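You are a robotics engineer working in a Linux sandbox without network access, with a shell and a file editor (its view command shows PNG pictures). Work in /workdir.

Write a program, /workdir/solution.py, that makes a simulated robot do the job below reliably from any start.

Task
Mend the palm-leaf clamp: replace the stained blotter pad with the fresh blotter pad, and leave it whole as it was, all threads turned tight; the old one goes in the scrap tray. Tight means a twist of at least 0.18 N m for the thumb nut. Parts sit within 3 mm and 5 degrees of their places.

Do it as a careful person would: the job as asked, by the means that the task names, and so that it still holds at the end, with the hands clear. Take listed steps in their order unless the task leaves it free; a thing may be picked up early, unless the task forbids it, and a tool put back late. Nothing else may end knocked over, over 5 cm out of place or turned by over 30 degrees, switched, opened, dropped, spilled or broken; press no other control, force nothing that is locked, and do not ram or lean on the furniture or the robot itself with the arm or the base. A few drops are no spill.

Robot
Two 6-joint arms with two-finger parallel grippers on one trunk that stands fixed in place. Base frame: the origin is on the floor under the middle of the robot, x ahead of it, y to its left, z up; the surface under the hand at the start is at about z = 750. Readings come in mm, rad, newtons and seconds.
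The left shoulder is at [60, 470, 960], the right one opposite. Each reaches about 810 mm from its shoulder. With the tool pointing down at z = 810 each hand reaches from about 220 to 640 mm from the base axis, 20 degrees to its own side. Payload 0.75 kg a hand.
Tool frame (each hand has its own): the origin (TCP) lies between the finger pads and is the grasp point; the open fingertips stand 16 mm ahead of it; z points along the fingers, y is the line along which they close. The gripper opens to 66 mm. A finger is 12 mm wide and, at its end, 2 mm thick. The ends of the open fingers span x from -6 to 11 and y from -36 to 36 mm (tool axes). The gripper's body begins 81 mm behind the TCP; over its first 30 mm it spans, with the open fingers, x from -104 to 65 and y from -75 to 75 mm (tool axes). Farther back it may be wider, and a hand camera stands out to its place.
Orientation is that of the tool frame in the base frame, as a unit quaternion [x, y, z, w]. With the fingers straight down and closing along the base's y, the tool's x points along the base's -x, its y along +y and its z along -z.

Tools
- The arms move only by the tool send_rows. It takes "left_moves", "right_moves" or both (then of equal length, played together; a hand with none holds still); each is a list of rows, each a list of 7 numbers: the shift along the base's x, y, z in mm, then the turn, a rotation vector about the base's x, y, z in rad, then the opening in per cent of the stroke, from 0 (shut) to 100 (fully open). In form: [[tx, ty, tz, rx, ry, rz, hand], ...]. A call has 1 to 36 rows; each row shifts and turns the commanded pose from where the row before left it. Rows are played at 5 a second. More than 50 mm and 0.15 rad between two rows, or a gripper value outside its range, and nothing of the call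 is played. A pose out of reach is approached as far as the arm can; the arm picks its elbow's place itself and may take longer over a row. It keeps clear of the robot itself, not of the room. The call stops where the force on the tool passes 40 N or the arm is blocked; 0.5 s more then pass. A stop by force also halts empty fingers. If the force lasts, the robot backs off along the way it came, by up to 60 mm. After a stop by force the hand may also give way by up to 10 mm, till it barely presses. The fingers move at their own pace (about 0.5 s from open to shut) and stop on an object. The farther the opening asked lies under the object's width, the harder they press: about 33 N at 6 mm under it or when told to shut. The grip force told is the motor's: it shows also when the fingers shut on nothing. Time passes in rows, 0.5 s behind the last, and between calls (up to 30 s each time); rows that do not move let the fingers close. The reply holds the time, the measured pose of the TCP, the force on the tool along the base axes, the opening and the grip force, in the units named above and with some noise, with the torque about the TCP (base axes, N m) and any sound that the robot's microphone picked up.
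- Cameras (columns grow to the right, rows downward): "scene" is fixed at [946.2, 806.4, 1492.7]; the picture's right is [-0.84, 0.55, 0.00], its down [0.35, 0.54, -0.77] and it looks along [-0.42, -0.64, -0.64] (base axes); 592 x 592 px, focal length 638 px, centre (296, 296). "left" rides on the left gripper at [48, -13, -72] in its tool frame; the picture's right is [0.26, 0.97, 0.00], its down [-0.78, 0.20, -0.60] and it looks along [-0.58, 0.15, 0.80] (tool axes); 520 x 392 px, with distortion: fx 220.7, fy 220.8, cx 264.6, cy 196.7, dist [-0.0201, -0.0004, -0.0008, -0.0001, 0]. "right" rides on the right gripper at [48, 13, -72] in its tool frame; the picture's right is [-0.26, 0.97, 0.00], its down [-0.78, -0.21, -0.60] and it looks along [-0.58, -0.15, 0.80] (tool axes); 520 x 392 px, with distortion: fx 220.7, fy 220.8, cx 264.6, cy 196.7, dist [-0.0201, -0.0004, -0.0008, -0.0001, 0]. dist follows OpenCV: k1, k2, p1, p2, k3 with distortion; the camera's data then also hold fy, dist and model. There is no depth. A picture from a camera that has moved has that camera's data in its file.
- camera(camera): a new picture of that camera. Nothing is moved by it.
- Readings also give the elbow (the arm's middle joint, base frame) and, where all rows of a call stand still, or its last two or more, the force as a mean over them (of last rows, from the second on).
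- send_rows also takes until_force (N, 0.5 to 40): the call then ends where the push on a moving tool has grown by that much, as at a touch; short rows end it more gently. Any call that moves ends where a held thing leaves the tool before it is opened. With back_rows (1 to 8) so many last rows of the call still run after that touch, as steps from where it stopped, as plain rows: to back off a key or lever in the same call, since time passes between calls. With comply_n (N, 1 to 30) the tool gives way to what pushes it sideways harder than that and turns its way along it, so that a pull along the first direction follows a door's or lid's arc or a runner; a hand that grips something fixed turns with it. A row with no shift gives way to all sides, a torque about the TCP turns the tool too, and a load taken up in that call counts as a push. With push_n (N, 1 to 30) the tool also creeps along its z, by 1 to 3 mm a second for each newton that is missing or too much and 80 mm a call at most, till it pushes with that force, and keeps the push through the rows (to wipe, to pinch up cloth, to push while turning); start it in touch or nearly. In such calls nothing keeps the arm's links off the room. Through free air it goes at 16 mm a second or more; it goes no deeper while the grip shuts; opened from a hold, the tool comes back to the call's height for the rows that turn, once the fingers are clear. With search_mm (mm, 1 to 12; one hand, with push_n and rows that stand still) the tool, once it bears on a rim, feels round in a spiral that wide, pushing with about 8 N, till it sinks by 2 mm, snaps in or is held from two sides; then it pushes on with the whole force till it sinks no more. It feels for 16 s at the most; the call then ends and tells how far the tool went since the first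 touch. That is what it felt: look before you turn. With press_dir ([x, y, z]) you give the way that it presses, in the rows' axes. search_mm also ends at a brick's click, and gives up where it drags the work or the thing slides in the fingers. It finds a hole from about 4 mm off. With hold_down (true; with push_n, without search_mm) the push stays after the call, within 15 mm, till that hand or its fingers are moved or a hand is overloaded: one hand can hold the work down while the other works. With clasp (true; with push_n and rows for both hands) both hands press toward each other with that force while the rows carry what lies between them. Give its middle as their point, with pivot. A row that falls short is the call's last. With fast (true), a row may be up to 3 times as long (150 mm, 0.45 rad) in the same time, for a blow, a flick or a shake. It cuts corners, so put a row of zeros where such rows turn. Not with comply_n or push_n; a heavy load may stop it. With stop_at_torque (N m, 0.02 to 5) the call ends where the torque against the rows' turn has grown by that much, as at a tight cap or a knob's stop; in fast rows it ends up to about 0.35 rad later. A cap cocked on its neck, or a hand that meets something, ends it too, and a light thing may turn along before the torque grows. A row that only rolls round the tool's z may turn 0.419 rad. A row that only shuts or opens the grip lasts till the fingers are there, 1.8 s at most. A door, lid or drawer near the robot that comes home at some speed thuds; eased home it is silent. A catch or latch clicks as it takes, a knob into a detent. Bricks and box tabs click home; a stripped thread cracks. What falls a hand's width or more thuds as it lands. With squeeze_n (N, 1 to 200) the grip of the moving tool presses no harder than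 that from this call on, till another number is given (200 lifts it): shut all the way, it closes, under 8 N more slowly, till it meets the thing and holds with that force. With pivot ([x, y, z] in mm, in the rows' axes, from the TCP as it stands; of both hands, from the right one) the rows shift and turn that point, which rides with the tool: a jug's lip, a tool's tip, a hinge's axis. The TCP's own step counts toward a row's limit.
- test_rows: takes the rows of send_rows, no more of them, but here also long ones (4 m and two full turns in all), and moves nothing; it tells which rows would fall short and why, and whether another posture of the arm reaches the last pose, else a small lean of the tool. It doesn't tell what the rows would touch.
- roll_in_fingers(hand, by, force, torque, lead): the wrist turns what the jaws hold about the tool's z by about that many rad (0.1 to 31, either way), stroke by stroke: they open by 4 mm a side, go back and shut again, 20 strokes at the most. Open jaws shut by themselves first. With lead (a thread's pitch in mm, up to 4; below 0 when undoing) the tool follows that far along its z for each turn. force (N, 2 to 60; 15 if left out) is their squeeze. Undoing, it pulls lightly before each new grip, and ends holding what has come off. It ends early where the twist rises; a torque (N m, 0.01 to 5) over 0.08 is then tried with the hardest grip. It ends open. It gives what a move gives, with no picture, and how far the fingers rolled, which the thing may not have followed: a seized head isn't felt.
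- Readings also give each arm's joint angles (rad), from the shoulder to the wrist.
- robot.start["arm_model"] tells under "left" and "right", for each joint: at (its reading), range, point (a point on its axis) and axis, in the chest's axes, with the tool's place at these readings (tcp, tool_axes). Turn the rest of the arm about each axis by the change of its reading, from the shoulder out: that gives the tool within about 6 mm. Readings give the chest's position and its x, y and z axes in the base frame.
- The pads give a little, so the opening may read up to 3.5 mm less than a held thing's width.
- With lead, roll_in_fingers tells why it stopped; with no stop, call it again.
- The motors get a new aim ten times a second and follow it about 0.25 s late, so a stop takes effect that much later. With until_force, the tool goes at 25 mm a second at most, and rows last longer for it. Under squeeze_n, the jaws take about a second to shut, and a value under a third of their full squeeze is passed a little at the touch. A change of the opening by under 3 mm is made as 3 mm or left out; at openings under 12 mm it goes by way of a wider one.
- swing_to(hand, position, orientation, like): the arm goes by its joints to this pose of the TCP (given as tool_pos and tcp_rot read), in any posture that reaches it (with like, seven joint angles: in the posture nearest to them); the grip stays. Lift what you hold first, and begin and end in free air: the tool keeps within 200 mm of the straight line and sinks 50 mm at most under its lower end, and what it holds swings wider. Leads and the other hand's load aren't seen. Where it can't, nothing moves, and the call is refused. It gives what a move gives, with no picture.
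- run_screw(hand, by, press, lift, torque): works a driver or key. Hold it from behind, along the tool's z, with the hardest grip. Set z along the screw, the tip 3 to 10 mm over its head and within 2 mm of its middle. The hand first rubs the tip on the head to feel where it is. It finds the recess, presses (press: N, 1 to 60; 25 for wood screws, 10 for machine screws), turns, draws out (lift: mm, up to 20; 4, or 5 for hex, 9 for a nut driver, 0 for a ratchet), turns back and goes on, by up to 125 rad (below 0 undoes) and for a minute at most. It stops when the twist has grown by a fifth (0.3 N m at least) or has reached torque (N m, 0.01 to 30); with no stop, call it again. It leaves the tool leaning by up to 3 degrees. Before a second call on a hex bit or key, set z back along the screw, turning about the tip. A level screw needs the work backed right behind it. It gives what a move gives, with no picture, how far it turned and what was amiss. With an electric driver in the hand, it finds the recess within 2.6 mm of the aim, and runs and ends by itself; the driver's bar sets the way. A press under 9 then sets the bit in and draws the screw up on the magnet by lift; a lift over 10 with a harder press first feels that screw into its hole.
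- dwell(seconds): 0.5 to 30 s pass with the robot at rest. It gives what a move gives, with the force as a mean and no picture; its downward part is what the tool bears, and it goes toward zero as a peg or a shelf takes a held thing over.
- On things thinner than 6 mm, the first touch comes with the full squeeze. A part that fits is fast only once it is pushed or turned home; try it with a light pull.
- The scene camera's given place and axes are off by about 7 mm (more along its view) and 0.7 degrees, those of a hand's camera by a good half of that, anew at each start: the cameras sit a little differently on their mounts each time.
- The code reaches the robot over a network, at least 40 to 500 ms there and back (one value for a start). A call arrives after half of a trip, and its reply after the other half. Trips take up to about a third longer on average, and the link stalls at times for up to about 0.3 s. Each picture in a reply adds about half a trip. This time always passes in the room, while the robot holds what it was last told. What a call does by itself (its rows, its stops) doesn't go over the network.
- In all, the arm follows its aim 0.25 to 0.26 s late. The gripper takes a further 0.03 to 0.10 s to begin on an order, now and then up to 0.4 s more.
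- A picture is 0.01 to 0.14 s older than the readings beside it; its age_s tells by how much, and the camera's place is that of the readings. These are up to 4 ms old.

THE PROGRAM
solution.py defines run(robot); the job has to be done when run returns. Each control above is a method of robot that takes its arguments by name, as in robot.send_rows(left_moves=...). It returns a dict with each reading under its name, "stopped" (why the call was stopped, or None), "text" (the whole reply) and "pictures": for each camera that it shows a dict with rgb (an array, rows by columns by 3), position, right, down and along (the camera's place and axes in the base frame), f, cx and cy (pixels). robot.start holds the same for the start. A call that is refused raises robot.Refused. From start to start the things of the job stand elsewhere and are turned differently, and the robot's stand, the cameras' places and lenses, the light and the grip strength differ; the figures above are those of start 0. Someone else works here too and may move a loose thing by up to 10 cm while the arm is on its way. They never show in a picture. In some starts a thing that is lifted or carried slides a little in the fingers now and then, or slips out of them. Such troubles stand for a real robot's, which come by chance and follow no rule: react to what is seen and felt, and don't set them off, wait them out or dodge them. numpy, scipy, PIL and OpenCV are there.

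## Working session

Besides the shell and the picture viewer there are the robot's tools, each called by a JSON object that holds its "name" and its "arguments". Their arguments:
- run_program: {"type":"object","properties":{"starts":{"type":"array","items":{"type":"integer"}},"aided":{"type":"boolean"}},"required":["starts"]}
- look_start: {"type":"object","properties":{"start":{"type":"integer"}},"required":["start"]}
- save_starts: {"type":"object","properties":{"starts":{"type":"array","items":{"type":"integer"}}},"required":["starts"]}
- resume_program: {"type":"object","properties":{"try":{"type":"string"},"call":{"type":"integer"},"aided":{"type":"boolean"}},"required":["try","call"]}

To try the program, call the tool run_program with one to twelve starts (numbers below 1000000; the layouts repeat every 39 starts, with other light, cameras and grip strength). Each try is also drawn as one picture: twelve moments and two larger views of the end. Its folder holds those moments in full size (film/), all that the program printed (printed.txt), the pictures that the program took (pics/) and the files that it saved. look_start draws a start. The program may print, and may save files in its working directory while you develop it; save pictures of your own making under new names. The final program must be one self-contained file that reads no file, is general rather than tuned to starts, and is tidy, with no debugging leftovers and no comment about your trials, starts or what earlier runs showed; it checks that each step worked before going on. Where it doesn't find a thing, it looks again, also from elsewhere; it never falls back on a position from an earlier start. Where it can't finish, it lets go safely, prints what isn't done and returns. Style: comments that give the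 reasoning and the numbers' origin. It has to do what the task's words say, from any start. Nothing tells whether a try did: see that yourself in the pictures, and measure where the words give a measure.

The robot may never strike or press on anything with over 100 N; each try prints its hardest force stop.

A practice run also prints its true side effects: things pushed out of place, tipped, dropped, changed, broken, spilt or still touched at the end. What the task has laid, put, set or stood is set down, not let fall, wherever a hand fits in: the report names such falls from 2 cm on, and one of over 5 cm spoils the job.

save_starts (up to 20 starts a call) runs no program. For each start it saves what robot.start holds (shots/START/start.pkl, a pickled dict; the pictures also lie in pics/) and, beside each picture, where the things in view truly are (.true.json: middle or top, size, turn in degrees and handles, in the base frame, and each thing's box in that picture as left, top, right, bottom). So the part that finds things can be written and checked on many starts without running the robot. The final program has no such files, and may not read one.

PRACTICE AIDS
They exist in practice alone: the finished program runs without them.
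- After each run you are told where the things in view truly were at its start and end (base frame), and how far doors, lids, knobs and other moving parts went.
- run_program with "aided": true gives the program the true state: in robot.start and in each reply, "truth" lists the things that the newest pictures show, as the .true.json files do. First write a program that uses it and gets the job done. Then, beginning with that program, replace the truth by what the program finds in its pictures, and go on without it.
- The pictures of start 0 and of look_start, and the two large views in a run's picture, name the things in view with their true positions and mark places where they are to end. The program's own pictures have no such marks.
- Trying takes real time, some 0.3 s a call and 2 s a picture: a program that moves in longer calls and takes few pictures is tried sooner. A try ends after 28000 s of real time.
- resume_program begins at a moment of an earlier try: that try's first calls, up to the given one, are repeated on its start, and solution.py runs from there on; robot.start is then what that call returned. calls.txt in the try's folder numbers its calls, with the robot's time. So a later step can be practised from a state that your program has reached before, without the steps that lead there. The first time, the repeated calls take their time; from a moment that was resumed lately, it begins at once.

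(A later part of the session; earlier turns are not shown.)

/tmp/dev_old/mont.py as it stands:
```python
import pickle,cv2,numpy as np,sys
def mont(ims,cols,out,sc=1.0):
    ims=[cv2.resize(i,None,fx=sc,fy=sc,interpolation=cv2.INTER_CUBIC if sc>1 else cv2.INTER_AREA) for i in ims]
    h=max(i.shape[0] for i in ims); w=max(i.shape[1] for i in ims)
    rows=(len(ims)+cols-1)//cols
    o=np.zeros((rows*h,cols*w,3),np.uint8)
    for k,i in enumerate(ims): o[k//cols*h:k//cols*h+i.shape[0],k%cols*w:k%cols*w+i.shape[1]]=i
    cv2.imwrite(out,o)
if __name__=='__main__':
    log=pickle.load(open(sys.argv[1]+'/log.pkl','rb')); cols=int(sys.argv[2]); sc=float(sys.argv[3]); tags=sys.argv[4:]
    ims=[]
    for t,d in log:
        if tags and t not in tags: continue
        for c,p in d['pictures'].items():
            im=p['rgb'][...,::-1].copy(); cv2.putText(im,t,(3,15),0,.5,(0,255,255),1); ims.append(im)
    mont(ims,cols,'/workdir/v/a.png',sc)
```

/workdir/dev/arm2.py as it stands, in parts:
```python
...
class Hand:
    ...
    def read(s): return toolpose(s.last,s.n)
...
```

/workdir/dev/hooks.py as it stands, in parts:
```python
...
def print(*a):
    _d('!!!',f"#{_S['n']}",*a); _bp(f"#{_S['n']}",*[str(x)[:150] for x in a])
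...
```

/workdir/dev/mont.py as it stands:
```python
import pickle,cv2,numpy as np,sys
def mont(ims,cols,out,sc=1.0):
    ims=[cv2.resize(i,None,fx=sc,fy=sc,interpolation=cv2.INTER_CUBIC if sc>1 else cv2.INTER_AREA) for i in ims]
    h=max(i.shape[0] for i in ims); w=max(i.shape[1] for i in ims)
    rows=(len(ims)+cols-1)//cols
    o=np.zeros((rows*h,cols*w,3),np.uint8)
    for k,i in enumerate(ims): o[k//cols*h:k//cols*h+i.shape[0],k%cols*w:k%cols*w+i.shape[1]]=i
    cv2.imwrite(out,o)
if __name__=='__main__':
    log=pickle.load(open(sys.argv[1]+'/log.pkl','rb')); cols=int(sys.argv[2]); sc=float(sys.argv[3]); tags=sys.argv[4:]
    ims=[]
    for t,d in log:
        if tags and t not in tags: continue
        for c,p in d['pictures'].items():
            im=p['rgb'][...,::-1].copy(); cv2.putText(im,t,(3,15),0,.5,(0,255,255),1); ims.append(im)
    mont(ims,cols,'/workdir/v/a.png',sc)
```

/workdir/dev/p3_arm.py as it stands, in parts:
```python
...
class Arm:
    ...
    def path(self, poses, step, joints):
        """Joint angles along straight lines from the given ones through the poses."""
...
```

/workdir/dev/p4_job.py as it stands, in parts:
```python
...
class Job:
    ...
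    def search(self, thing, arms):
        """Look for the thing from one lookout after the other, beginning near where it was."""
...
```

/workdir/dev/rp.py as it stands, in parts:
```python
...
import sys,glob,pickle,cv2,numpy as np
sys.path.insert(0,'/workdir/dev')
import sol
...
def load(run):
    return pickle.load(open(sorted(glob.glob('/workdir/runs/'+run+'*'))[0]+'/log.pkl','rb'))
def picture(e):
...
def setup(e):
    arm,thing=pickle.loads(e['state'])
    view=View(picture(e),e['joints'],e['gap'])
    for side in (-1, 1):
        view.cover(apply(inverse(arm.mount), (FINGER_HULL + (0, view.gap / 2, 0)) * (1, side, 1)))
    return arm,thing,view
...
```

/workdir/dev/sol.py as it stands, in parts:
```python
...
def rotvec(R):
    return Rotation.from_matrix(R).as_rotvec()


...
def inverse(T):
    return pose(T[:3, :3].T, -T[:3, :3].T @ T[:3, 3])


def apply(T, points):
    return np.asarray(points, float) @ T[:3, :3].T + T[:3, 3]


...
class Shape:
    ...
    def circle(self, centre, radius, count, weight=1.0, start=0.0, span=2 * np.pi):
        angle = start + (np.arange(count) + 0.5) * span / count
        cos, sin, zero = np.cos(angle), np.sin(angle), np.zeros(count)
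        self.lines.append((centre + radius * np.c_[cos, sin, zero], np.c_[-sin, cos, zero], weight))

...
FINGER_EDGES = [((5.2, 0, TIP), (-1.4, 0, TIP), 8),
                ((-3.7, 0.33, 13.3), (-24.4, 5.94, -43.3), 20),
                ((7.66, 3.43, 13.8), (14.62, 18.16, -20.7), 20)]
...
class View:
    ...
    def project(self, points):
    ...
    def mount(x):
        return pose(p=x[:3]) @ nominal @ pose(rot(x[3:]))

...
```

{"name": "run_program", "arguments": {"starts": [0,1,2,11,14,16,22,30], "aided": true}}

```text
start 0: the program ran to its end; ended at 208 s after 119 calls; force stops 0; side effects: none; picture: runs/025_start0/film.png
truly, at the start (base frame, mm): blotter pad middle [410.0, 65.0, 770.0], turned -90.0 degrees; dark leaf bundle middle [410.0, 65.0, 781.0], turned -90.0 degrees; fresh blotter pad middle [494.0, -174.0, 755.0], turned -91.0 degrees; pale leaf bundle middle [410.0, 65.0, 804.0], turned -90.0 degrees; blotter pad middle [410.0, 65.0, 816.0], turned -90.0 degrees; clamp board middle [410.0, 65.0, 829.0], turned -90.0 degrees; thumb nut middle [410.0, 130.0, 845.0], turned -90.0 degrees; thumb nut middle [410.0, 0.0, 845.0], turned -90.0 degrees; stained blotter pad middle [410.0, 65.0, 793.0], turned -90.0 degrees; scrap top [380.0, -275.0, 754.0], turned -90.0 degrees; clamp bed middle [410.0, 65.0, 797.0], turned -90.0 degrees; leaflet middle [428.0, 453.0, 883.0], turned -91.0 degrees; scrap tray middle [380.0, -275.0, 761.0], turned -90.0 degrees; fanned book middle [680.0, -12.0, 853.0], turned -71.0 degrees; toppled book middle [718.0, 175.0, 765.0], turned -174.0 degrees
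truly, at the end (base frame, mm): blotter pad middle [410.0, 66.0, 770.0], turned -90.0 degrees; dark leaf bundle middle [410.0, 66.0, 781.0], turned -90.0 degrees; fresh blotter pad middle [494.0, -174.0, 755.0], turned -91.0 degrees; pale leaf bundle middle [410.0, 66.0, 804.0], turned -90.0 degrees; blotter pad middle [410.0, 66.0, 816.0], turned -90.0 degrees; clamp board middle [410.0, 66.0, 829.0], turned -90.0 degrees; thumb nut middle [410.0, 131.0, 850.0], turned -113.0 degrees; thumb nut middle [410.0, 1.0, 845.0], turned -90.0 degrees; stained blotter pad middle [410.0, 66.0, 793.0], turned -90.0 degrees; scrap top [380.0, -275.0, 754.0], turned -90.0 degrees; leaflet middle [428.0, 453.0, 883.0], turned -91.0 degrees; scrap tray middle [380.0, -275.0, 761.0], turned -90.0 degrees; clamp bed middle [410.0, 66.0, 797.0], turned -90.0 degrees
#103 Giving up: there is no room on the table for the left nut.  Not done: take the left nut off; take the right nut off; take the board off; take the top 
#105 On the way out: there is no room on the table for the left nut.
END 207.9

start 1: the program ran to its end; ended at 728 s after 422 calls; force stops 0; side effects: none; picture: runs/025_start1/film.png
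truly, at the start (base frame, mm): blotter pad middle [460.0, 115.0, 770.0], turned -90.0 degrees; dark leaf bundle middle [460.0, 115.0, 781.0], turned -90.0 degrees; fresh blotter pad middle [580.0, -292.0, 755.0], turned 85.0 degrees; pale leaf bundle middle [460.0, 115.0, 804.0], turned -90.0 degrees; blotter pad middle [460.0, 115.0, 816.0], turned -90.0 degrees; clamp board middle [460.0, 115.0, 829.0], turned -90.0 degrees; thumb nut middle [460.0, 180.0, 845.0], turned -90.0 degrees; thumb nut middle [460.0, 50.0, 845.0], turned -90.0 degrees; stained blotter pad middle [460.0, 115.0, 793.0], turned -90.0 degrees; scrap top [430.0, -225.0, 754.0], turned -90.0 degrees; clamp bed middle [460.0, 115.0, 797.0], turned -90.0 degrees; scrap tray middle [430.0, -225.0, 761.0], turned -90.0 degrees; fanned book middle [730.0, 38.0, 853.0], turned -71.0 degrees; leaflet middle [468.0, 501.0, 883.0], turned -96.0 degrees
truly, at the end (base frame, mm): blotter pad middle [461.0, 115.0, 770.0], turned -90.0 degrees; dark leaf bundle middle [461.0, 115.0, 781.0], turned -90.0 degrees; fresh blotter pad middle [580.0, -292.0, 755.0], turned 85.0 degrees; pale leaf bundle middle [297.0, 236.0, 782.0], turned -90.0 degrees; blotter pad middle [296.0, 238.0, 771.0], turned -90.0 degrees; clamp board middle [296.0, 237.0, 758.0], turned -89.0 degrees; thumb nut middle [351.0, 172.0, 758.0], turned 160.0 degrees; thumb nut middle [352.0, 123.0, 758.0], turned -157.0 degrees; stained blotter pad middle [296.0, -37.0, 755.0], turned -89.0 degrees; scrap top [430.0, -225.0, 754.0], turned -90.0 degrees; leaflet middle [468.0, 501.0, 883.0], turned -96.0 degrees; scrap tray middle [430.0, -225.0, 761.0], turned -90.0 degrees; clamp bed middle [460.0, 115.0, 797.0], turned -90.0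 degrees
#361 Trying again: the fingers shut to 38.9 mm instead of on the stained pad.
#372 Trying again: the fingers shut to 38.9 mm instead of on the stained pad.
#388 Trying again: the fingers shut to 38.9 mm instead of on the stained pad.
#398 Trying again: the fingers shut to 38.9 mm instead of on the stained pad.
#408 Trying again: the fingers shut to 38.9 mm instead of on the stained pad.
#418 Trying again: the fingers shut to 38.9 mm instead of on the stained pad.
#418 Giving up: 6 tries weren't enough.  Not done: put the stained pad into the scrap tray; put the fresh pad on; put the pale bundle on; put the top pad o
END 728.0

start 2: the program ran to its end; ended at 1330 s after 789 calls; force stops 0; side effects: none; picture: runs/025_start2/film.png
truly, at the start (base frame, mm): blotter pad middle [510.0, 115.0, 770.0], turned -90.0 degrees; dark leaf bundle middle [510.0, 115.0, 781.0], turned -90.0 degrees; fresh blotter pad middle [583.0, -257.0, 755.0], turned -87.0 degrees; pale leaf bundle middle [510.0, 115.0, 804.0], turned -90.0 degrees; blotter pad middle [510.0, 115.0, 816.0], turned -90.0 degrees; clamp board middle [510.0, 115.0, 829.0], turned -90.0 degrees; thumb nut middle [510.0, 180.0, 845.0], turned -90.0 degrees; thumb nut middle [510.0, 50.0, 845.0], turned -90.0 degrees; stained blotter pad middle [510.0, 115.0, 793.0], turned -90.0 degrees; scrap top [480.0, -225.0, 754.0], turned -90.0 degrees; leaflet middle [521.0, 508.0, 883.0], turned -95.0 degrees; scrap tray middle [480.0, -225.0, 761.0], turned -90.0 degrees; clamp bed middle [510.0, 115.0, 797.0], turned -90.0 degrees
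truly, at the end (base frame, mm): blotter pad middle [507.0, 116.0, 770.0], turned -91.0 degrees; dark leaf bundle middle [507.0, 116.0, 781.0], turned -91.0 degrees; fresh blotter pad middle [507.0, 116.0, 793.0], turned -91.0 degrees; pale leaf bundle middle [507.0, 116.0, 804.0], turned -91.0 degrees; blotter pad middle [506.0, 116.0, 816.0], turned -91.0 degrees; clamp board middle [506.0, 116.0, 829.0], turned -91.0 degrees; thumb nut middle [507.0, 181.0, 845.0], turned 130.0 degrees; thumb nut middle [505.0, 52.0, 845.0], turned 142.0 degrees; stained blotter pad middle [481.0, -224.0, 759.0], turned -90.0 degrees; scrap top [480.0, -225.0, 754.0], turned -90.0 degrees; scrap tray middle [480.0, -225.0, 761.0], turned -90.0 degrees; leaflet middle [521.0, 508.0, 883.0], turned -95.0 degrees; clamp bed middle [506.0, 117.0, 797.0], turned -91.0 degrees
#625 Trying again: the left arm was stopped (stopped in row 6 (left hand): the held thing left the tool; the commanded pose is now the measured one).
END 1329.7

start 11: the program ran to its end; ended at 1138 s after 697 calls; force stops 0; side effects: none; picture: runs/025_start11/film.png
truly, at the start (base frame, mm): blotter pad middle [510.0, 165.0, 770.0], turned -90.0 degrees; dark leaf bundle middle [510.0, 165.0, 781.0], turned -90.0 degrees; fresh blotter pad middle [614.0, -194.0, 755.0], turned -84.0 degrees; pale leaf bundle middle [510.0, 165.0, 804.0], turned -90.0 degrees; blotter pad middle [510.0, 165.0, 816.0], turned -90.0 degrees; clamp board middle [510.0, 165.0, 829.0], turned -90.0 degrees; thumb nut middle [510.0, 230.0, 845.0], turned -90.0 degrees; thumb nut middle [510.0, 100.0, 845.0], turned -90.0 degrees; stained blotter pad middle [510.0, 165.0, 793.0], turned -90.0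 degrees; scrap top [480.0, -175.0, 754.0], turned -90.0 degrees; scrap tray middle [480.0, -175.0, 761.0], turned -90.0 degrees; leaflet middle [523.0, 545.0, 883.0], turned -92.0 degrees; clamp bed middle [510.0, 165.0, 797.0], turned -90.0 degrees
truly, at the end (base frame, mm): blotter pad middle [508.0, 166.0, 770.0], turned -89.0 degrees; dark leaf bundle middle [508.0, 166.0, 781.0], turned -89.0 degrees; fresh blotter pad middle [509.0, 167.0, 793.0], turned -89.0 degrees; pale leaf bundle middle [508.0, 167.0, 804.0], turned -89.0 degrees; blotter pad middle [508.0, 166.0, 816.0], turned -90.0 degrees; clamp board middle [509.0, 167.0, 829.0], turned -90.0 degrees; thumb nut middle [508.0, 231.0, 845.0], turned 125.0 degrees; thumb nut middle [400.0, 152.0, 758.0], turned 159.0 degrees; stained blotter pad middle [478.0, -176.0, 759.0], turned -90.0 degrees; scrap top [480.0, -175.0, 754.0], turned -90.0 degrees; scrap tray middle [480.0, -175.0, 761.0], turned -90.0 degrees; leaflet middle [523.0, 545.0, 883.0], turned -92.0 degrees; clamp bed middle [509.0, 166.0, 797.0], turned -89.0 degrees
#468 Trying again: the left arm was stopped (stopped in row 5 (left hand): the held thing left the tool; the commanded pose is now the measured one).
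#643 Trying again: the clamp isn't where it was.
#653 Trying again: the clamp isn't where it was.
#663 Trying again: the clamp isn't where it was.
#673 Trying again: the clamp isn't where it was.
#683 Trying again: the clamp isn't where it was.
#693 Trying again: the clamp isn't where it was.
#693 Giving up: 6 tries weren't enough.  Not done: screw the right nut tight; look the clamp over.
END 1137.5

start 14: the program ran to its end; ended at 598 s after 336 calls; force stops 4, the hardest at 48 N; side effects: none; picture: runs/025_start14/film.png
truly, at the start (base frame, mm): blotter pad middle [460.0, 65.0, 770.0], turned -90.0 degrees; dark leaf bundle middle [460.0, 65.0, 781.0], turned -90.0 degrees; fresh blotter pad middle [547.0, -206.0, 755.0], turned -93.0 degrees; pale leaf bundle middle [460.0, 65.0, 804.0], turned -90.0 degrees; blotter pad middle [460.0, 65.0, 816.0], turned -90.0 degrees; clamp board middle [460.0, 65.0, 829.0], turned -90.0 degrees; thumb nut middle [460.0, 130.0, 845.0], turned -90.0 degrees; thumb nut middle [460.0, 0.0, 845.0], turned -90.0 degrees; stained blotter pad middle [460.0, 65.0, 793.0], turned -90.0 degrees; scrap top [430.0, -275.0, 754.0], turned -90.0 degrees; scrap tray middle [430.0, -275.0, 761.0], turned -90.0 degrees; clamp bed middle [460.0, 65.0, 797.0], turned -90.0 degrees
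truly, at the end (base frame, mm): blotter pad middle [461.0, 64.0, 770.0], turned -90.0 degrees; dark leaf bundle middle [461.0, 64.0, 781.0], turned -90.0 degrees; fresh blotter pad middle [547.0, -206.0, 755.0], turned -93.0 degrees; pale leaf bundle middle [461.0, 64.0, 804.0], turned -90.0 degrees; blotter pad middle [461.0, 64.0, 816.0], turned -90.0 degrees; clamp board middle [392.0, 64.0, 758.0], turned -87.0 degrees; thumb nut middle [348.0, 126.0, 758.0], turned 161.0 degrees; thumb nut middle [350.0, 75.0, 758.0], turned -156.0 degrees; stained blotter pad middle [461.0, 64.0, 793.0], turned -90.0 degrees; scrap top [430.0, -275.0, 754.0], turned -90.0 degrees; scrap tray middle [430.0, -275.0, 761.0], turned -90.0 degrees; leaflet middle [488.0, 445.0, 883.0], turned -88.0 degrees; clamp bed middle [460.0, 65.0, 797.0], turned -90.0 degrees
#289 Trying again: the left arm was stopped (stopped in row 5 (left hand): the held thing left the tool; the commanded pose is now the measured one).
#300 Trying again: something is in the way of the left hand.
#306 Trying again: the left arm was stopped (stopped in row 4 (left hand): the force on the tool passed its limit at 42 N (the readings are from after the 
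#314 Trying again: the left arm was stopped (stopped in row 3 (left hand): the force on the tool passed its limit at 48 N (the readings are from after the 
#322 Trying again: the left arm was stopped (stopped in row 4 (left hand): the force on the tool passed its limit at 44 N (the readings are from after the 
#330 Trying again: the left arm was stopped (stopped in row 4 (left hand): the force on the tool passed its limit at 43 N (the readings are from after the 
#330 Giving up: 6 tries weren't enough.  Not done: take the board off; take the top pad off; take the pale bundle off; put the stained pad into the scrap t
END 598.2

start 16: the program ran to its end; ended at 1184 s after 768 calls; force stops 0; side effects: none; picture: runs/025_start16/film.png
truly, at the start (base frame, mm): blotter pad middle [410.0, 15.0, 770.0], turned -90.0 degrees; dark leaf bundle middle [410.0, 15.0, 781.0], turned -90.0 degrees; fresh blotter pad middle [527.0, -382.0, 755.0], turned -93.0 degrees; pale leaf bundle middle [410.0, 15.0, 804.0], turned -90.0 degrees; blotter pad middle [410.0, 15.0, 816.0], turned -90.0 degrees; clamp board middle [410.0, 15.0, 829.0], turned -90.0 degrees; thumb nut middle [410.0, 80.0, 845.0], turned -90.0 degrees; thumb nut middle [410.0, -50.0, 845.0], turned -90.0 degrees; stained blotter pad middle [410.0, 15.0, 793.0], turned -90.0 degrees; scrap top [394.0, -337.0, 754.0], turned 89.0 degrees; clamp bed middle [410.0, 15.0, 797.0], turned -90.0 degrees; scrap tray middle [394.0, -337.0, 761.0], turned 89.0 degrees; fanned book middle [680.0, -62.0, 853.0], turned -71.0 degrees; leaflet middle [426.0, 403.0, 883.0], turned -94.0 degrees; toppled book middle [718.0, 125.0, 765.0], turned -174.0 degrees
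truly, at the end (base frame, mm): blotter pad middle [401.0, 11.0, 770.0], turned -91.0 degrees; dark leaf bundle middle [401.0, 11.0, 781.0], turned -91.0 degrees; fresh blotter pad middle [401.0, 11.0, 793.0], turned -92.0 degrees; pale leaf bundle middle [401.0, 11.0, 804.0], turned -92.0 degrees; blotter pad middle [401.0, 11.0, 816.0], turned -91.0 degrees; clamp board middle [401.0, 11.0, 829.0], turned -92.0 degrees; thumb nut middle [404.0, 76.0, 845.0], turned 128.0 degrees; thumb nut middle [400.0, -54.0, 845.0], turned 152.0 degrees; stained blotter pad middle [393.0, -336.0, 759.0], turned -91.0 degrees; scrap top [394.0, -337.0, 754.0], turned 89.0 degrees; leaflet middle [426.0, 403.0, 883.0], turned -94.0 degrees; scrap tray middle [394.0, -337.0, 761.0], turned 89.0 degrees; clamp bed middle [402.0, 11.0, 797.0], turned -92.0 degrees
#270 Trying again: the clamp isn't where it was.
#277 Trying again: the clamp isn't where it was.
#284 Trying again: the clamp isn't where it was.
#291 Trying again: the clamp isn't where it was.
#341 Trying again: the clamp isn't where it was.
#384 Trying again: the fresh pad isn't seen in its place.
END 1183.5

start 22: the program ran to its end; ended at 375 s after 216 calls; force stops 0; side effects: none; picture: runs/025_start22/film.png
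truly, at the start (base frame, mm): blotter pad middle [410.0, -35.0, 770.0], turned -90.0 degrees; dark leaf bundle middle [410.0, -35.0, 781.0], turned -90.0 degrees; fresh blotter pad middle [544.0, -368.0, 755.0], turned -90.0 degrees; pale leaf bundle middle [410.0, -35.0, 804.0], turned -90.0 degrees; blotter pad middle [410.0, -35.0, 816.0], turned -90.0 degrees; clamp board middle [410.0, -35.0, 829.0], turned -90.0 degrees; thumb nut middle [410.0, 30.0, 845.0], turned -90.0 degrees; thumb nut middle [410.0, -100.0, 845.0], turned -90.0 degrees; stained blotter pad middle [410.0, -35.0, 793.0], turned -90.0 degrees; scrap top [380.0, -375.0, 754.0], turned -90.0 degrees; scrap tray middle [380.0, -375.0, 761.0], turned -90.0 degrees; clamp bed middle [410.0, -35.0, 797.0], turned -90.0 degrees; fanned book middle [710.0, -452.0, 865.0], turned -53.0 degrees; leaflet middle [425.0, 357.0, 883.0], turned -85.0 degrees; fanned book middle [680.0, -112.0, 853.0], turned -71.0 degrees; fanned book middle [768.0, -514.0, 863.0], turned 145.0 degrees
truly, at the end (base frame, mm): blotter pad middle [410.0, -35.0, 770.0], turned -90.0 degrees; dark leaf bundle middle [410.0, -35.0, 781.0], turned -90.0 degrees; fresh blotter pad middle [544.0, -368.0, 755.0], turned -90.0 degrees; pale leaf bundle middle [410.0, -35.0, 804.0], turned -90.0 degrees; blotter pad middle [410.0, -35.0, 816.0], turned -90.0 degrees; clamp board middle [410.0, -35.0, 829.0], turned -90.0 degrees; thumb nut middle [295.0, 213.0, 758.0], turned 158.0 degrees; thumb nut middle [411.0, -104.0, 851.0], turned -84.0 degrees; stained blotter pad middle [410.0, -35.0, 793.0], turned -90.0 degrees; scrap top [380.0, -375.0, 754.0], turned -90.0 degrees; leaflet middle [425.0, 357.0, 883.0], turned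 -85.0 degrees; scrap tray middle [380.0, -375.0, 761.0], turned -90.0 degrees; clamp bed middle [410.0, -35.0, 797.0], turned -90.0 degrees
#203 Giving up: there is no room on the table for the right nut.  Not done: take the right nut off; take the board off; take the top pad off; take the pale
#205 On the way out: there is no room on the table for the right nut.
END 374.6

start 30: the program ran to its end; ended at 1011 s after 608 calls; force stops 0; side effects: pl bed was pushed out of place; picture: runs/025_start30/film.png
truly, at the start (base frame, mm): blotter pad middle [410.0, 165.0, 770.0], turned -90.0 degrees; dark leaf bundle middle [410.0, 165.0, 781.0], turned -90.0 degrees; fresh blotter pad middle [514.0, -31.0, 755.0], turned -82.0 degrees; pale leaf bundle middle [410.0, 165.0, 804.0], turned -90.0 degrees; blotter pad middle [410.0, 165.0, 816.0], turned -90.0 degrees; clamp board middle [410.0, 165.0, 829.0], turned -90.0 degrees; thumb nut middle [410.0, 230.0, 845.0], turned -90.0 degrees; thumb nut middle [410.0, 100.0, 845.0], turned -90.0 degrees; stained blotter pad middle [410.0, 165.0, 793.0], turned -90.0 degrees; scrap top [380.0, -175.0, 754.0], turned -90.0 degrees; leaflet middle [426.0, 552.0, 883.0], turned -83.0 degrees; scrap tray middle [380.0, -175.0, 761.0], turned -90.0 degrees; clamp bed middle [410.0, 165.0, 797.0], turned -90.0 degrees; fanned book middle [682.0, 586.0, 846.0], turned -69.0 degrees; fanned book middle [680.0, 88.0, 853.0], turned -71.0 degrees; toppled book middle [718.0, 275.0, 765.0], turned -174.0 degrees
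truly, at the end (base frame, mm): blotter pad middle [356.0, 170.0, 770.0], turned -103.0 degrees; dark leaf bundle middle [358.0, 171.0, 781.0], turned -103.0 degrees; fresh blotter pad middle [356.0, 169.0, 793.0], turned -103.0 degrees; pale leaf bundle middle [356.0, 169.0, 804.0], turned -103.0 degrees; blotter pad middle [433.0, 249.0, 808.0], turned 15.0 degrees; clamp board middle [240.0, 265.0, 758.0], turned -90.0 degrees; thumb nut middle [298.0, 202.0, 758.0], turned 174.0 degrees; thumb nut middle [291.0, 156.0, 758.0], turned 146.0 degrees; stained blotter pad middle [379.0, -179.0, 759.0], turned -90.0 degrees; scrap top [380.0, -175.0, 754.0], turned -90.0 degrees; clamp bed middle [357.0, 170.0, 797.0], turned -103.0 degrees; scrap tray middle [380.0, -175.0, 761.0], turned -90.0 degrees; leaflet middle [426.0, 552.0, 883.0], turned -83.0 degrees; fanned book middle [680.0, 88.0, 853.0], turned -71.0 degrees
#433 Trying again: the fingers don't come to rest beside the board.
#470 Trying again: the hand doesn't come to rest over the board.
#503 Trying again: the hand doesn't come to rest over the board.
#536 Trying again: the hand doesn't come to rest over the board.
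#569 Trying again: the hand doesn't come to rest over the board.
#604 Trying again: the hand doesn't come to rest over the board.
#604 Giving up: 6 tries weren't enough.  Not done: put the board on; screw the left nut tight; screw the right nut tight; look the clamp over.
END 1010.6
```

```bash
cd /workdir; python - <<'E'
import sys,cv2,glob; sys.path.insert(0,'dev')
from mont import mont
ims=[]
for s in (0,1,2,11,14,16,22,30):
    im=cv2.imread(f'runs/025_start{s}/map.png'); cv2.putText(im,str(s),(150,30),0,1,(0,0,255),2); ims.append(im)
mont(ims,8,'v/a.png',.5)
E
head -60 runs/025_start0/dbg.txt | cut -c1-220
```

```text
=== #0 t=None STEP find the clamp, the tray and the fresh pad
#0 t=None survey []
#4 t=3.9 search ['clamp']
     #5 move l [ 330.  130. 1040.] miss [-1.6  3.2 -3.2] [0.7 0.4 0.1] F [-2.5, 4.7, -0.6] r 487
  #6 see l clamp   [(530, 0.95, 0)] OK [405.8  62.3 750. ] 90.7 true [410.0, 65.0, 797.0] -90.0 0 err [ 0.16  0.   -0.02 -0.02  0.8  -0.3 ] 0.2s
#6 t=7.6 calibrate ['left']
     #7 move l [346.  92. 960.] miss [-0.   0.4 -0.4] [-0.2 -0.  -0. ] F [-0.4, 0.0, 4.0] r 514
  #8 see l clamp   [(481, 0.96, 0)] OK [404.8  63.7 750. ] 90.5 true [410.0, 65.0, 797.0] -90.0 0 err [ 0.28 -0.3   0.35 -0.08  0.77 -0.34] 0.2s
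     #9 move l [335.  94. 920.] miss [-0.9 -0.2 -1. ] [-0.   0.1  0.1] F [0.8, -0.6, 3.7] r 492
  #10 see l clamp still  [(510, 0.96, 1)] OK [404.5  63.7 750. ] 90.5 true [410.0, 65.0, 797.0] -90.0 0 err [ 0.32 -0.18  0.07 -0.12  0.94 -0.2 ] 0.2s
     #11 move l [405.  94. 915.] miss [-0.3  0.5 -2.1] [0.1 0.1 0.3] F [0.2, 1.4, 3.1] r 533
  #12 see l clamp still  [(150, 0.99, 0)] OK [405.4  62.8 750. ] 90.0 true [410.0, 65.0, 797.0] -90.0 0 err [ 0.22  0.03 -0.22 -0.13  1.07 -0.69] 0.1s
     #13 move l [ 250.   60. 1040.] miss [ 0.  -0.7  0.3] [-0.2  0.2  0. ] F [6.5, -12.2, 3.9] r 531
     #15 move l [ 250.  280. 1040.] miss [-0.8  1.   4.6] [-0.7 -0.6  0.1] F [3.2, -4.0, 0.6] r 387
     #17 move l [230. 330. 990.] miss [1.9 0.6 4. ] [-0.1 -0.4  0. ] F [-1.3, 0.1, 3.1] r 318
     #18 move r [ 330.  -20. 1040.] miss [-0.8 -1.1 -0.8] [-0.5  0.3 -0.1] F [-4.2, -8.4, -2.8] r 570
  #19 see r clamp still  [(532, 0.95, 1)] OK [405.3  62.7 750. ] 89.9 true [410.0, 65.0, 797.0] -90.0 0 err [ 0.97 -0.28  0.15 -1.49  0.7  -2.01] 0.2s
     #20 move r [ 250.  -60. 1040.] miss [-0.1  0.4 -1.3] [0.  0.  0.2] F [5.6, 11.7, 2.6] r 531
  #21 see r clamp still  [(228, 0.97, 0)] OK [405.8  63.1 750. ] 90.1 true [410.0, 65.0, 797.0] -90.0 0 err [ 0.87 -0.1  -0.24 -1.45  0.84 -2.29] 0.1s
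     #22 move r [ 330. -130. 1040.] miss [ 0.7  1.1 -0.6] [-0.1 -0.1 -0. ] F [-4.9, -7.1, -1.4] r 487
  #23 see r clamp still  [(525, 0.93, 0)] OK [405.8  62.9 750. ] 90.2 true [410.0, 65.0, 797.0] -90.0 0 err [ 0.88 -0.33  0.13 -1.48  0.62 -2.42] 1.2s
#23 t=41.4 search ['scrap tray']
     #24 move r [ 330. -130. 1040.] miss [ 0.1 -0.  -0.6] [-0.3 -0.   0.1] F [-1.3, -2.9, -2.4] r 487
  #25 see r scrap tray   [(202, 0.83, 0)] OK [ 376.6 -267.6  750. ] 90.2 true [380.0, -275.0, 761.0] -90.0 0 err [ 0.83 -0.37  0.24 -1.41  0.51 -2.42] 0.3s
#25 t=44.8 search ['fresh pad']
     #26 move r [ 330. -130. 1040.] miss [-0.4 -0.1 -1. ] [-0.   0.3  0. ] F [0.6, 1.5, -2.4] r 487
  #27 see r fresh pad   [(197, 0.96, 0)] OK [ 489.3 -175.7  750. ] 89.3 true [494.0, -174.0, 755.0] -91.0 0 err [ 0.8  -0.33  0.22 -1.36  0.53 -2.41] 0.1s
=== #27 t=47.3 STEP take the left nut off
#27 t=47.3 unscrew ['left', 'left nut']
     #28 move r [ 230. -330.  990.] miss [-0.3 -0.3  3.8] [ 0.4 -0.4 -0.1] F [0.3, 0.8, 2.9] r 318
     #29 move l [405. 128. 910.] miss [-1.2 -0.5 -0.6] [ 0.1  0.1 -0. ] F [0.6, -1.4, 3.1] r 508
  #30 see l left nut   [(60, 1.0, 0)] OK [405.  129.5 837.2] 90.0 true [410.0, 130.0, 845.0] -90.0 0 err [ 0.21  0.03 -0.21 -0.14  1.07 -0.69] 0.0s
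     #31 down l [405. 129. 865.] miss [-0.5 -0.9 -2.3] [ 0.1  0.1 -0. ] F [3.4, -3.8, 2.1] r 495
     #32 down l [405. 129. 865.] miss [-1.3  0.1 -1.5] [0.  0.1 0.1] F [-2.3, 2.0, -0.8] r 495
  #33 see l left nut   [(60, 1.0, 0)] OK [404.9 129.4 837.3] 90.0 true [410.0, 130.0, 845.0] -90.0 0 err [ 0.21  0.03 -0.21 -0.13  1.07 -0.68] 0.0s
     #34 down l [405. 129. 859.] miss [-0.4 -0.   0.6] [-0.1  0.1 -0. ] F [2.0, -2.0, 0.9] r 494
  #35 see l left nut   [(60, 1.0, 0)] OK [404.8 129.3 837. ] 90.0 true [410.0, 130.0, 845.0] -90.0 0 err [ 0.2   0.03 -0.21 -0.13  1.08 -0.67] 0.0s
     #36 grip left nut gap 27.1 force 33.1 moved [-0.  -0.8  0.2]
     #37 sweep [ 2.6 -0.8  1.6] [-0.3 -0.6 -0.4] F [-0.4, 2.1, -4.8] Mz -0.03 gap 27.1
     #39 sweep [ 0.5 -0.   1.2] [-0.2 -0.   0.2] F [4.7, -4.6, 1.2] Mz 0.02 gap 50.2
  #40 see l left nut   [(60, 1.0, 0)] OK [404.9 129.3 837.6] 90.0 true [410.0, 130.0, 845.0] 90.0 0 err [ 0.21  0.03 -0.21 -0.13  1.08 -0.67] 0.0s
     #41 grip left nut gap 27.1 force 33.7 moved [-0.1 -0.5 -0.4]
     #42 sweep [ 1.6 -0.4  0.8] [-0.3 -0.4 -0.6] F [-0.9, 1.4, -0.4] Mz -0.01 gap 27.1
   EXTRA
  #44 see l left nut   [(60, 1.0, 0)] OK [406.8 129.  838.4] 90.0 true [410.0, 130.0, 846.0] -92.0 0 err [ 0.2   0.03 -0.21 -0.14  1.07 -0.67] 0.0s
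     #46 sweep [0.5 0.1 1. ] [-0.2 -0.   0.1] F [0.7, -1.1, -1.4] Mz 0.0 gap 50.2
  #47 see l left nut   [(60, 1.0, 0)] OK [404.9 129.6 838.3] 90.0 true [410.0, 130.0, 846.0] -92.0 0 err [ 0.21  0.03 -0.21 -0.13  1.08 -0.67] 0.0s
     #48 grip left nut gap 27.1 force 33.6 moved [-0.1 -0.5  0. ]
     #49 sweep [ 1.4 -0.6  0.8] [-0.2 -0.4 -0.6] F [0.8, -1.7, 0.1] Mz -0.04 gap 27.1
   EXTRA
  #51 see l left nut   [(60, 1.0, 0)] OK [407.3 129.2 838.6] 90.0 true [410.0, 130.0, 846.0] 87.0 0 err [ 0.21  0.03 -0.21 -0.14  1.07 -0.67] 0.0s
     #53 sweep [ 0.7 -0.   1.1] [-0.1 -0.   0.2] F [3.6, -3.7, -0.1] Mz -0.01 gap 49.8
  #54 see l left nut   [(60, 1.0, 0)] OK [404.7 129.7 838.5] 90.0 true [410.0, 130.0, 846.0] 87.0 0 err [ 0.21  0.03 -0.21 -0.13  1.08 -0.68] 0.0s
     #55 grip left nut gap 27.1 force 32.8 moved [-0.5 -0.4 -0.2]
     #56 sweep [ 1.7 -0.6  1.2] [-0.3 -0.4 -0.6] F [-0.9, -0.4, -0.8] Mz -0.04 gap 27.1
   EXTRA
  #58 see l left nut   [(60, 1.0, 0)] OK [407.1 129.3 839.3] 90.0 true [410.0, 131.0, 847.0] -95.0 0 err [ 0.2   0.03 -0.22 -0.13  1.07 -0.68] 0.0s
     #60 sweep [1.3 0.6 0.9] [-0.1 -0.1  0.4] F [3.6, -3.1, -1.2] Mz 0.02 gap 49.8
  #61 see l left nut   [(60, 1.0, 0)] OK [404.9 129.9 839.2] 90.0 true [410.0, 131.0, 847.0] -95.0 0 err [ 0.21  0.03 -0.22 -0.13  1.07 -0.68] 0.0s
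     #62 grip left nut gap 26.7 force 32.3 moved [-0.6 -1.  -0.1]
```

View /workdir/v/a.png

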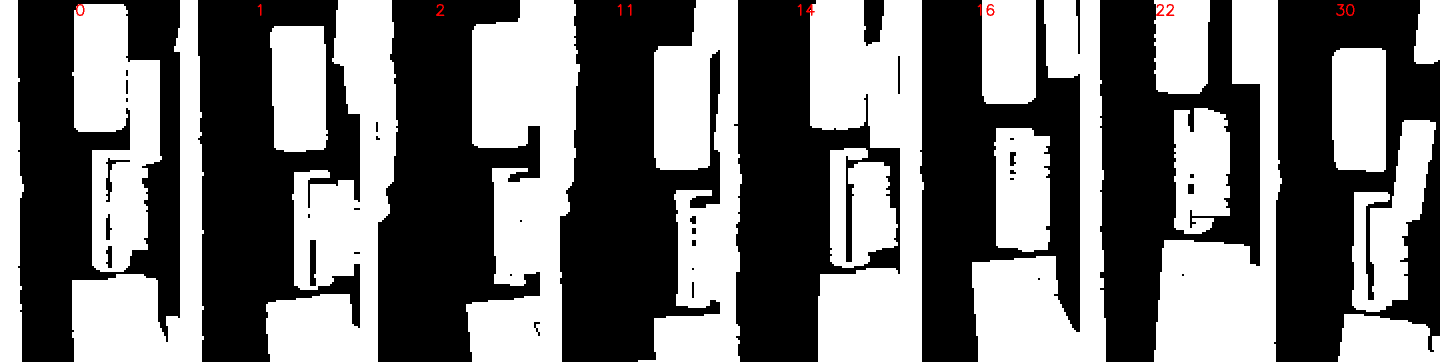

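```bash
cd /workdir && python - <<'E'
import re,numpy as np
np.set_printoptions(precision=1,suppress=True,linewidth=200)
for s in (0,1,2,11,14,16,22,30):
    L=open(f'runs/025_start{s}/dbg.txt').read().split('\n'); out={}
    for i,l in enumerate(L):
        if 'EXTRA' in l:
            g=lambda l:np.array(re.search(r'OK \[([^\]]*)\]',l).group(1).split(),float)
            nxt=[x for x in L[i+2:i+9] if ' see ' in x][0]; prv=[x for x in L[i-6:i] if ' see ' in x][-1]
            sw=np.array(re.search(r'sweep \[([^\]]*)\]',L[i-1]).group(1).split(),float)
            out.setdefault(' '.join(L[i+1].split()[2:4]),[]).append(np.r_[g(L[i+1])-g(nxt),g(nxt)-g(prv),sw])
    for k,v in out.items(): print(s,k,np.mean(v,0))
E
grep -n "" runs/025_start1/dbg.txt | sed -n '/#34[0-9] /,/#373 /p' | cut -c1-230 | head -50
```

```text
0 l left [ 2.2 -0.6  0.1  0.   0.2  0.5  1.6 -0.5  0.9]
1 l left [ 2.   0.2 -0.   0.   0.   0.5  0.7 -0.1  0.4]
1 l right [ 0.9  1.2  0.1  0.1 -0.   0.2  1.2  0.9  0.1]
2 l left [2.1 1.2 0.  0.  0.  0.4 1.1 1.1 0. ]
2 l right [ 0.7  2.3 -0.4  0.   0.1  0.2  1.2  2.   0.1]
11 l left [ 1.8 -0.7 -0.1  0.1  0.1  0.5  0.9 -0.8  0.4]
11 l right [ 1.7  0.5 -0.6  0.1  0.1  0.4  0.2  0.2 -0.7]
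14 l left [ 1.8  0.8  0.  -0.1 -0.   0.5  0.7  0.6  1. ]
14 l right [ 0.9  1.  -0.4 -0.   0.   0.2  1.1  0.8  0.3]
16 l left [ 2.1 -0.4  0.  -0.1  0.2  0.4  1.9 -0.2  0.7]
16 r right [-4.2 -0.9  0.2  0.   0.1  0.5 -2.8  0.4  0.3]
22 l left [ 3.4  1.1  0.2  0.2 -0.1  0.3  2.8  1.  -0.6]
22 r right [-1.4  0.7  0.2  0.1 -0.1  0.2 -2.4  0.1 -0.1]
30 l left [ 3.3 -0.   0.2 -0.1  0.   0.4  2.9 -0.7  1. ]
30 l right [ 3.1 -0.1 -0.1 -1.1  0.   0.6  2.9 -0.5  0.9]
313:     #340 down l [460. 132. 819.] miss [ 0.2 -0.7 -1.3] [-0.1 -0.  -0.1] F [-1.1, 1.5, 0.7] r 526
314:  #341 see l clamp   [(168, 0.93, 0)] OK [459.8 111.8 750. ] 89.3 true [460.0, 115.0, 797.0] -90.0 0 err [ 0.41 -0.   -0.17 -0.4   0.14 -1.26] 0.4s
315:     #342 down l [460. 132. 809.] miss [-2.7 -1.  -0.7] [ 0.1  0.1 -0.2] F [-5.7, 3.9, -1.1] r 526
316:     #343 down l [460. 132. 809.] miss [-0.3  0.1  1.8] [ 0.  -0.  -0.1] F [-7.4, 6.4, -0.3] r 526
317:     #344 grip stained pad gap 49.2 force 31.1 moved [-0.2 -0.4  0. ]
318:     #345 move* l [460. 131. 880.] miss [-0.7  0.6 -4.9] [0.4 0.6 0.1] F [1.9, -0.6, -6.2] r 537
319:  #346 hold stained pad [(113, 0.97, 0)] OK gap 49.2 moved [-0.4 -0.  -0.2] [ 0.   0.1 -0.2] at [458.4 112.1 857.8] tilt [ 0.6 -0.3] true [460.0, 115.0, 858.0] -90.0 1
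320:#346 t=593.0 set_down ['left']
321:     #347 move l [295. -20. 800.] miss [-0.9  1.9 -1.8] [ 0.2 -0.  -0.1] F [-0.2, -1.9, 1.9] r 545
322:  #348 hold stained pad [(117, 1.0, 0)] OK gap 49.2 moved [-0.1 -0.  -0. ] [ 0.3 -0.1  0.1] at [294.1 -38.1 780.1] tilt [ 0.3 -0.3] true [297.0, -36.0, 780.0] -89.0 0
323:     #349 down l [295. -20. 785.] miss [ 1.   0.6 -1.1] [0.4 0.  0.2] F [-3.2, 7.1, -0.5] r 543
324:     #350 down* l [295. -20. 771.] miss [-1.1 -0.2  1.7] [-0.2  0.1  0.3] F [-3.6, 7.2, 1.4] r 543
325:     #353 move l [293. -19. 816.] miss [ 0.4 -0.5 -4.2] [0.2 0.1 0. ] F [1.4, -2.3, -5.3] r 544
326:  #354 see l stained pad   [(127, 1.0, 0)] OK [294.2 -39.3 750. ] 90.3 true [296.0, -37.0, 755.0] -89.0 0 err [ 0.42 -0.02 -0.17 -0.42  0.16 -1.26] 0.1s
327:#354 t=606.5 take_plate ['right', 'stained pad']
328:     #355 move l [230. 330. 990.] miss [-3.3  3.   3.7] [-0.7 -0.5  0.1] F [5.0, -3.9, 1.7] r 318
329:     #356 move r [294. -59. 826.] miss [-1.7  2.5  2.8] [0.2 0.  0.2] F [0.9, 0.9, 2.9] r 477
330:  #357 see r stained pad   [(123, 0.99, 7)] OK [294.  -48.5 750. ] 89.5 true [296.0, -37.0, 755.0] -89.0 0 err [-1.99  1.62 -0.2   2.31  0.51 -0.79] 0.1s
331:     #358 down r [294. -68. 781.] miss [-0.2 -0.3 -1.2] [ 0.2 -0.1  0. ] F [-0.8, -0.7, 0.8] r 464
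332:  #359 see r stained pad   [(128, 1.0, 2)] OK [294.9 -47.6 750. ] 89.5 true [296.0, -37.0, 755.0] -89.0 0 err [-2.1   1.81 -0.43  2.4   0.38 -1.  ] 0.1s
333:     #360 down r [295. -68. 771.] miss [-0.6  0.2 -0.2] [-0.   0.1  0. ] F [0.2, 0.8, -1.1] r 465
334:     #361 grip stained pad gap 38.9 force 0.0 moved [-0.1  0.   0. ]
335:!!! #361 Trying again: the fingers shut to 38.9 mm instead of on the stained pad.
336:#361 t=624.9 recover []
337:#361 t=624.9 empty_hands []
338:     #364 move r [294. -67. 830.] miss [-1.8 -0.7 -1.1] [-0.1  0.3  0.3] F [0.5, -0.4, -5.0] r 470
339:#364 t=628.8 take_plate ['right', 'stained pad']
340:     #365 move r [295. -68. 826.] miss [0.5 1.1 1.2] [ 0.1 -0.5 -0.2] F [0.4, 0.3, 3.0] r 470
341:  #366 see r stained pad   [(129, 1.0, 0)] OK [295.1 -46.7 750. ] 89.5 true [296.0, -37.0, 755.0] -89.0 0 err [-2.13  1.84 -0.46  2.43  0.31 -1.07] 0.1s
342:     #367 down r [295. -67. 781.] miss [-0.4 -1.1 -2. ] [-0.5  0.2 -0.2] F [-2.6, -4.1, -1.8] r 467
343:     #368 down r [295. -67. 781.] miss [0.8 2.9 2. ] [ 0.2 -0.3  0.1] F [-0.2, -1.9, 0.1] r 467
344:     #369 down r [295. -67. 781.] miss [ 0.5 -0.1  0.8] [-0.2  0.  -0.1] F [-0.1, -1.3, 0.5] r 467
345:  #370 see r stained pad   [(128, 1.0, 1)] OK [295.7 -46.7 750. ] 89.5 true [296.0, -37.0, 755.0] -89.0 0 err [-2.18  1.95 -0.57  2.48  0.21 -1.18] 0.1s
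346:     #371 down r [295. -67. 771.] miss [-0.1  0.2  0. ] [0.3 0.1 0.1] F [0.8, 1.7, 0.7] r 466
347:     #372 grip stained pad gap 38.9 force 0.1 moved [0. 0. 0.]
348:!!! #372 Trying again: the fingers shut to 38.9 mm instead of on the stained pad.
349:#372 t=643.2 recover []
350:#372 t=643.2 empty_hands []
351:     #375 move r [295. -67. 831.] miss [ 0.1  0.5 -0.7] [-0.1  0.1  0. ] F [1.5, 1.4, -4.8] r 471
352:#375 t=647.2 take_plate ['right', 'stained pad']
353:     #376 move r [295. -67. 826.] miss [ 0.5 -0.1  0.9] [ 0.  -0.   0.2] F [1.2, 1.2, 3.9] r 471
354:  #377 see r stained pad   [(130, 1.0, 0)] OK [296.1 -45.9 750. ] 89.5 true [296.0, -37.0, 755.0] -89.0 0 err [-2.19  1.96 -0.61  2.5   0.18 -1.21] 0.1s
355:     #378 down r [296. -66. 781.] miss [ 0.6  0.9 -0.7] [ 0.2  0.1 -0.2] F [-0.1, -0.9, -0.4] r 468
356:     #379 down r [296. -66. 781.] miss [0.3 1.  1.1] [ 0.2  0.1 -0. ] F [1.0, 1.5, 1.5] r 468
357:     #380 down r [296. -66. 781.] miss [ 0.2 -1.1 -0.3] [ 0.1 -0.1  0.3] F [-0.2, -1.3, -0.5] r 468
358:     #381 down r [296. -66. 781.] miss [-1.   0.4  0.1] [-0.2 -0.   0. ] F [-0.4, 0.4, 1.4] r 468
359:     #382 down r [296. -66. 781.] miss [-0.6  1.6 -0.1] [ 0.1 -0.1 -0.1] F [0.3, 0.4, -0.7] r 468
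360:  #383 see r stained pad   [(127, 1.0, 0)] OK [296.  -46.3 750. ] 89.5 true [296.0, -37.0, 755.0] -89.0 0 err [-2.21  1.98 -0.63  2.51  0.11 -1.24] 0.1s
361:     #384 down r [296. -66. 781.] miss [ 0.1 -1.4  0.7] [ 0.  0. -0.] F [1.8, 2.6, -1.8] r 467
362:     #385 down r [296. -66. 781.] miss [ 0.8 -0.3  0.6] [ 0.2 -0.1 -0. ] F [1.3, 2.5, 1.2] r 467
```

```bash
cd /workdir && cat > dev/mt.py <<'E'
"""mt.py RUN...: mounts, and finger overlay on the first logged picture of each arm"""
import sys; sys.path.insert(0,'/workdir/dev')
from rp import *
ims=[]
for run in sys.argv[1:]:
    log=pickle.load(open(f'/workdir/runs/{run}/log.pkl','rb')); seen=set()
    for e in log:
        arm,thing,view=setup(e)
        if arm.name in seen: continue
        seen.add(arm.name)
        print(run,arm.name,(arm.mount-arm.given_mount)[:3,3],np.degrees(rotvec(arm.given_mount[:3,:3].T@arm.mount[:3,:3])))
        im=cv2.resize(view.rgb[...,::-1].astype('u1'),None,fx=2,fy=2,interpolation=cv2.INTER_CUBIC)
        im=(255*(im/255.)**.6).astype('u1')
        for side in(-1,1):
            for a,b,c in FINGER_EDGES:
                for u in (view.project(apply(inverse(arm.mount),(np.linspace(a,b,c)+(0,view.gap/2,0))*(1,side,1)))+.5)*2-.5: cv2.circle(im,tuple((u*4).round().astype(int)),4,(0,255,0),-1,cv2.LINE_AA,2)
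        im=im[330:,100:950].copy(); cv2.putText(im,run[9:]+arm.name[0],(5,30),0,1,(0,255,255),2); ims.append(im)
mont(ims,2,'/workdir/v/a.png',.85)
E
python dev/mt.py 025_start{0,2,11,14,16,22,30}; python dev/mt.py 025_start{1,16}
```

```text
025_start0 left [-5.05  0.71  5.19] [ 0.12  0.15 -0.05]
025_start0 right [ 0.87  3.14 -3.79] [-0.01  0.12  0.  ]
025_start2 left [-5.94 -3.    0.49] [ 0.07 -0.05  0.19]
025_start2 right [-2.12  0.08 -2.51] [-0.08 -0.07  0.1 ]
025_start11 left [ 2.   -0.13 -1.96] [ 0.49 -0.11 -0.24]
025_start11 right [-4.86 -0.24 -2.16] [-0.22  0.22  0.18]
025_start14 left [ 0.78 -1.44 -3.92] [ 0.33 -0.17 -0.04]
025_start14 right [-3.45 -0.35 -4.74] [0.09 0.14 0.03]
025_start16 left [-4.48  1.49 -2.46] [-0.08  0.54  0.56]
025_start16 right [-1.93  3.86 -2.05] [-0.   -0.32  0.09]
025_start22 left [ 0.69 -5.98 -5.31] [0.22 0.17 0.21]
025_start22 right [ 4.76 -2.07 -7.63] [ 0.18 -0.12  0.48]
025_start30 left [ 3.11 -2.24 -3.39] [-0.03 -0.08  0.13]
025_start30 right [-0.18 -0.22 -1.14] [-0.11 -0.42 -0.18]
025_start1 left [-2.45 -7.28  0.04] [0.17 0.12 0.15]
025_start1 right [  1.07   1.07 -17.53] [-0.05 -0.19 -0.32]
025_start16 left [-4.48  1.49 -2.46] [-0.08  0.54  0.56]
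025_start16 right [-1.93  3.86 -2.05] [-0.   -0.32  0.09]
```

View /workdir/v/a.png

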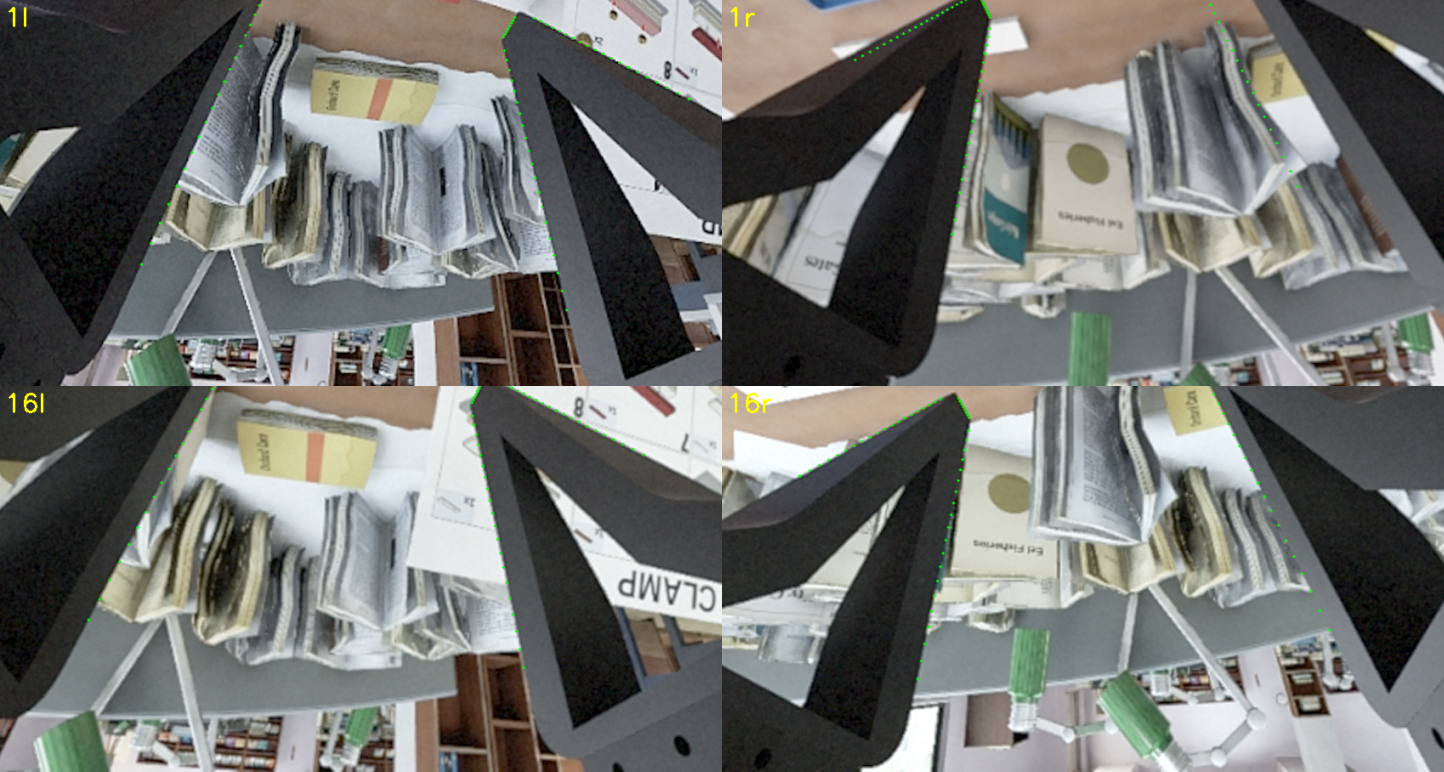

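```bash
cd /workdir && ls runs/025_start16/pics | head -8; cat runs/025_start16/calls.txt | head -8; cat > /tmp/fm.py <<'E'
import sys; sys.path.insert(0,'/workdir/dev')
from rp import *
ims=[]
for s in (1,16,22,11):
    log=load(f'025_start{s}' if s!=1 else '025_start1/../025_start1')
    vs=[setup(e) for e in log[:40]]; vs=[v for a,t,v in vs if a.name=='right'][:4]
    m=np.max([v.rgb for v in vs],0); ims.append(m[...,::-1].astype('u1'))
mont(ims,2,'/workdir/v/a.png',1.3)
E
sed -i "s#return pickle.load(open(sorted(glob.glob('/workdir/runs/'+run+'\*'))\[0\]#return pickle.load(open(sorted(glob.glob('/workdir/runs/'+run+'*'))[0]#" dev/rp.py; python /tmp/fm.py
```

```text
000_left.json
000_left.png
000_right.json
000_right.png
000_scene.json
000_scene.png
002_left.json
002_left.png
1 1.8 s swing_to
2 1.9 s camera
3 3.2 s swing_to
4 3.3 s camera
5 6.1 s send_rows
6 6.2 s camera
7 8.9 s send_rows
8 8.9 s camera
```

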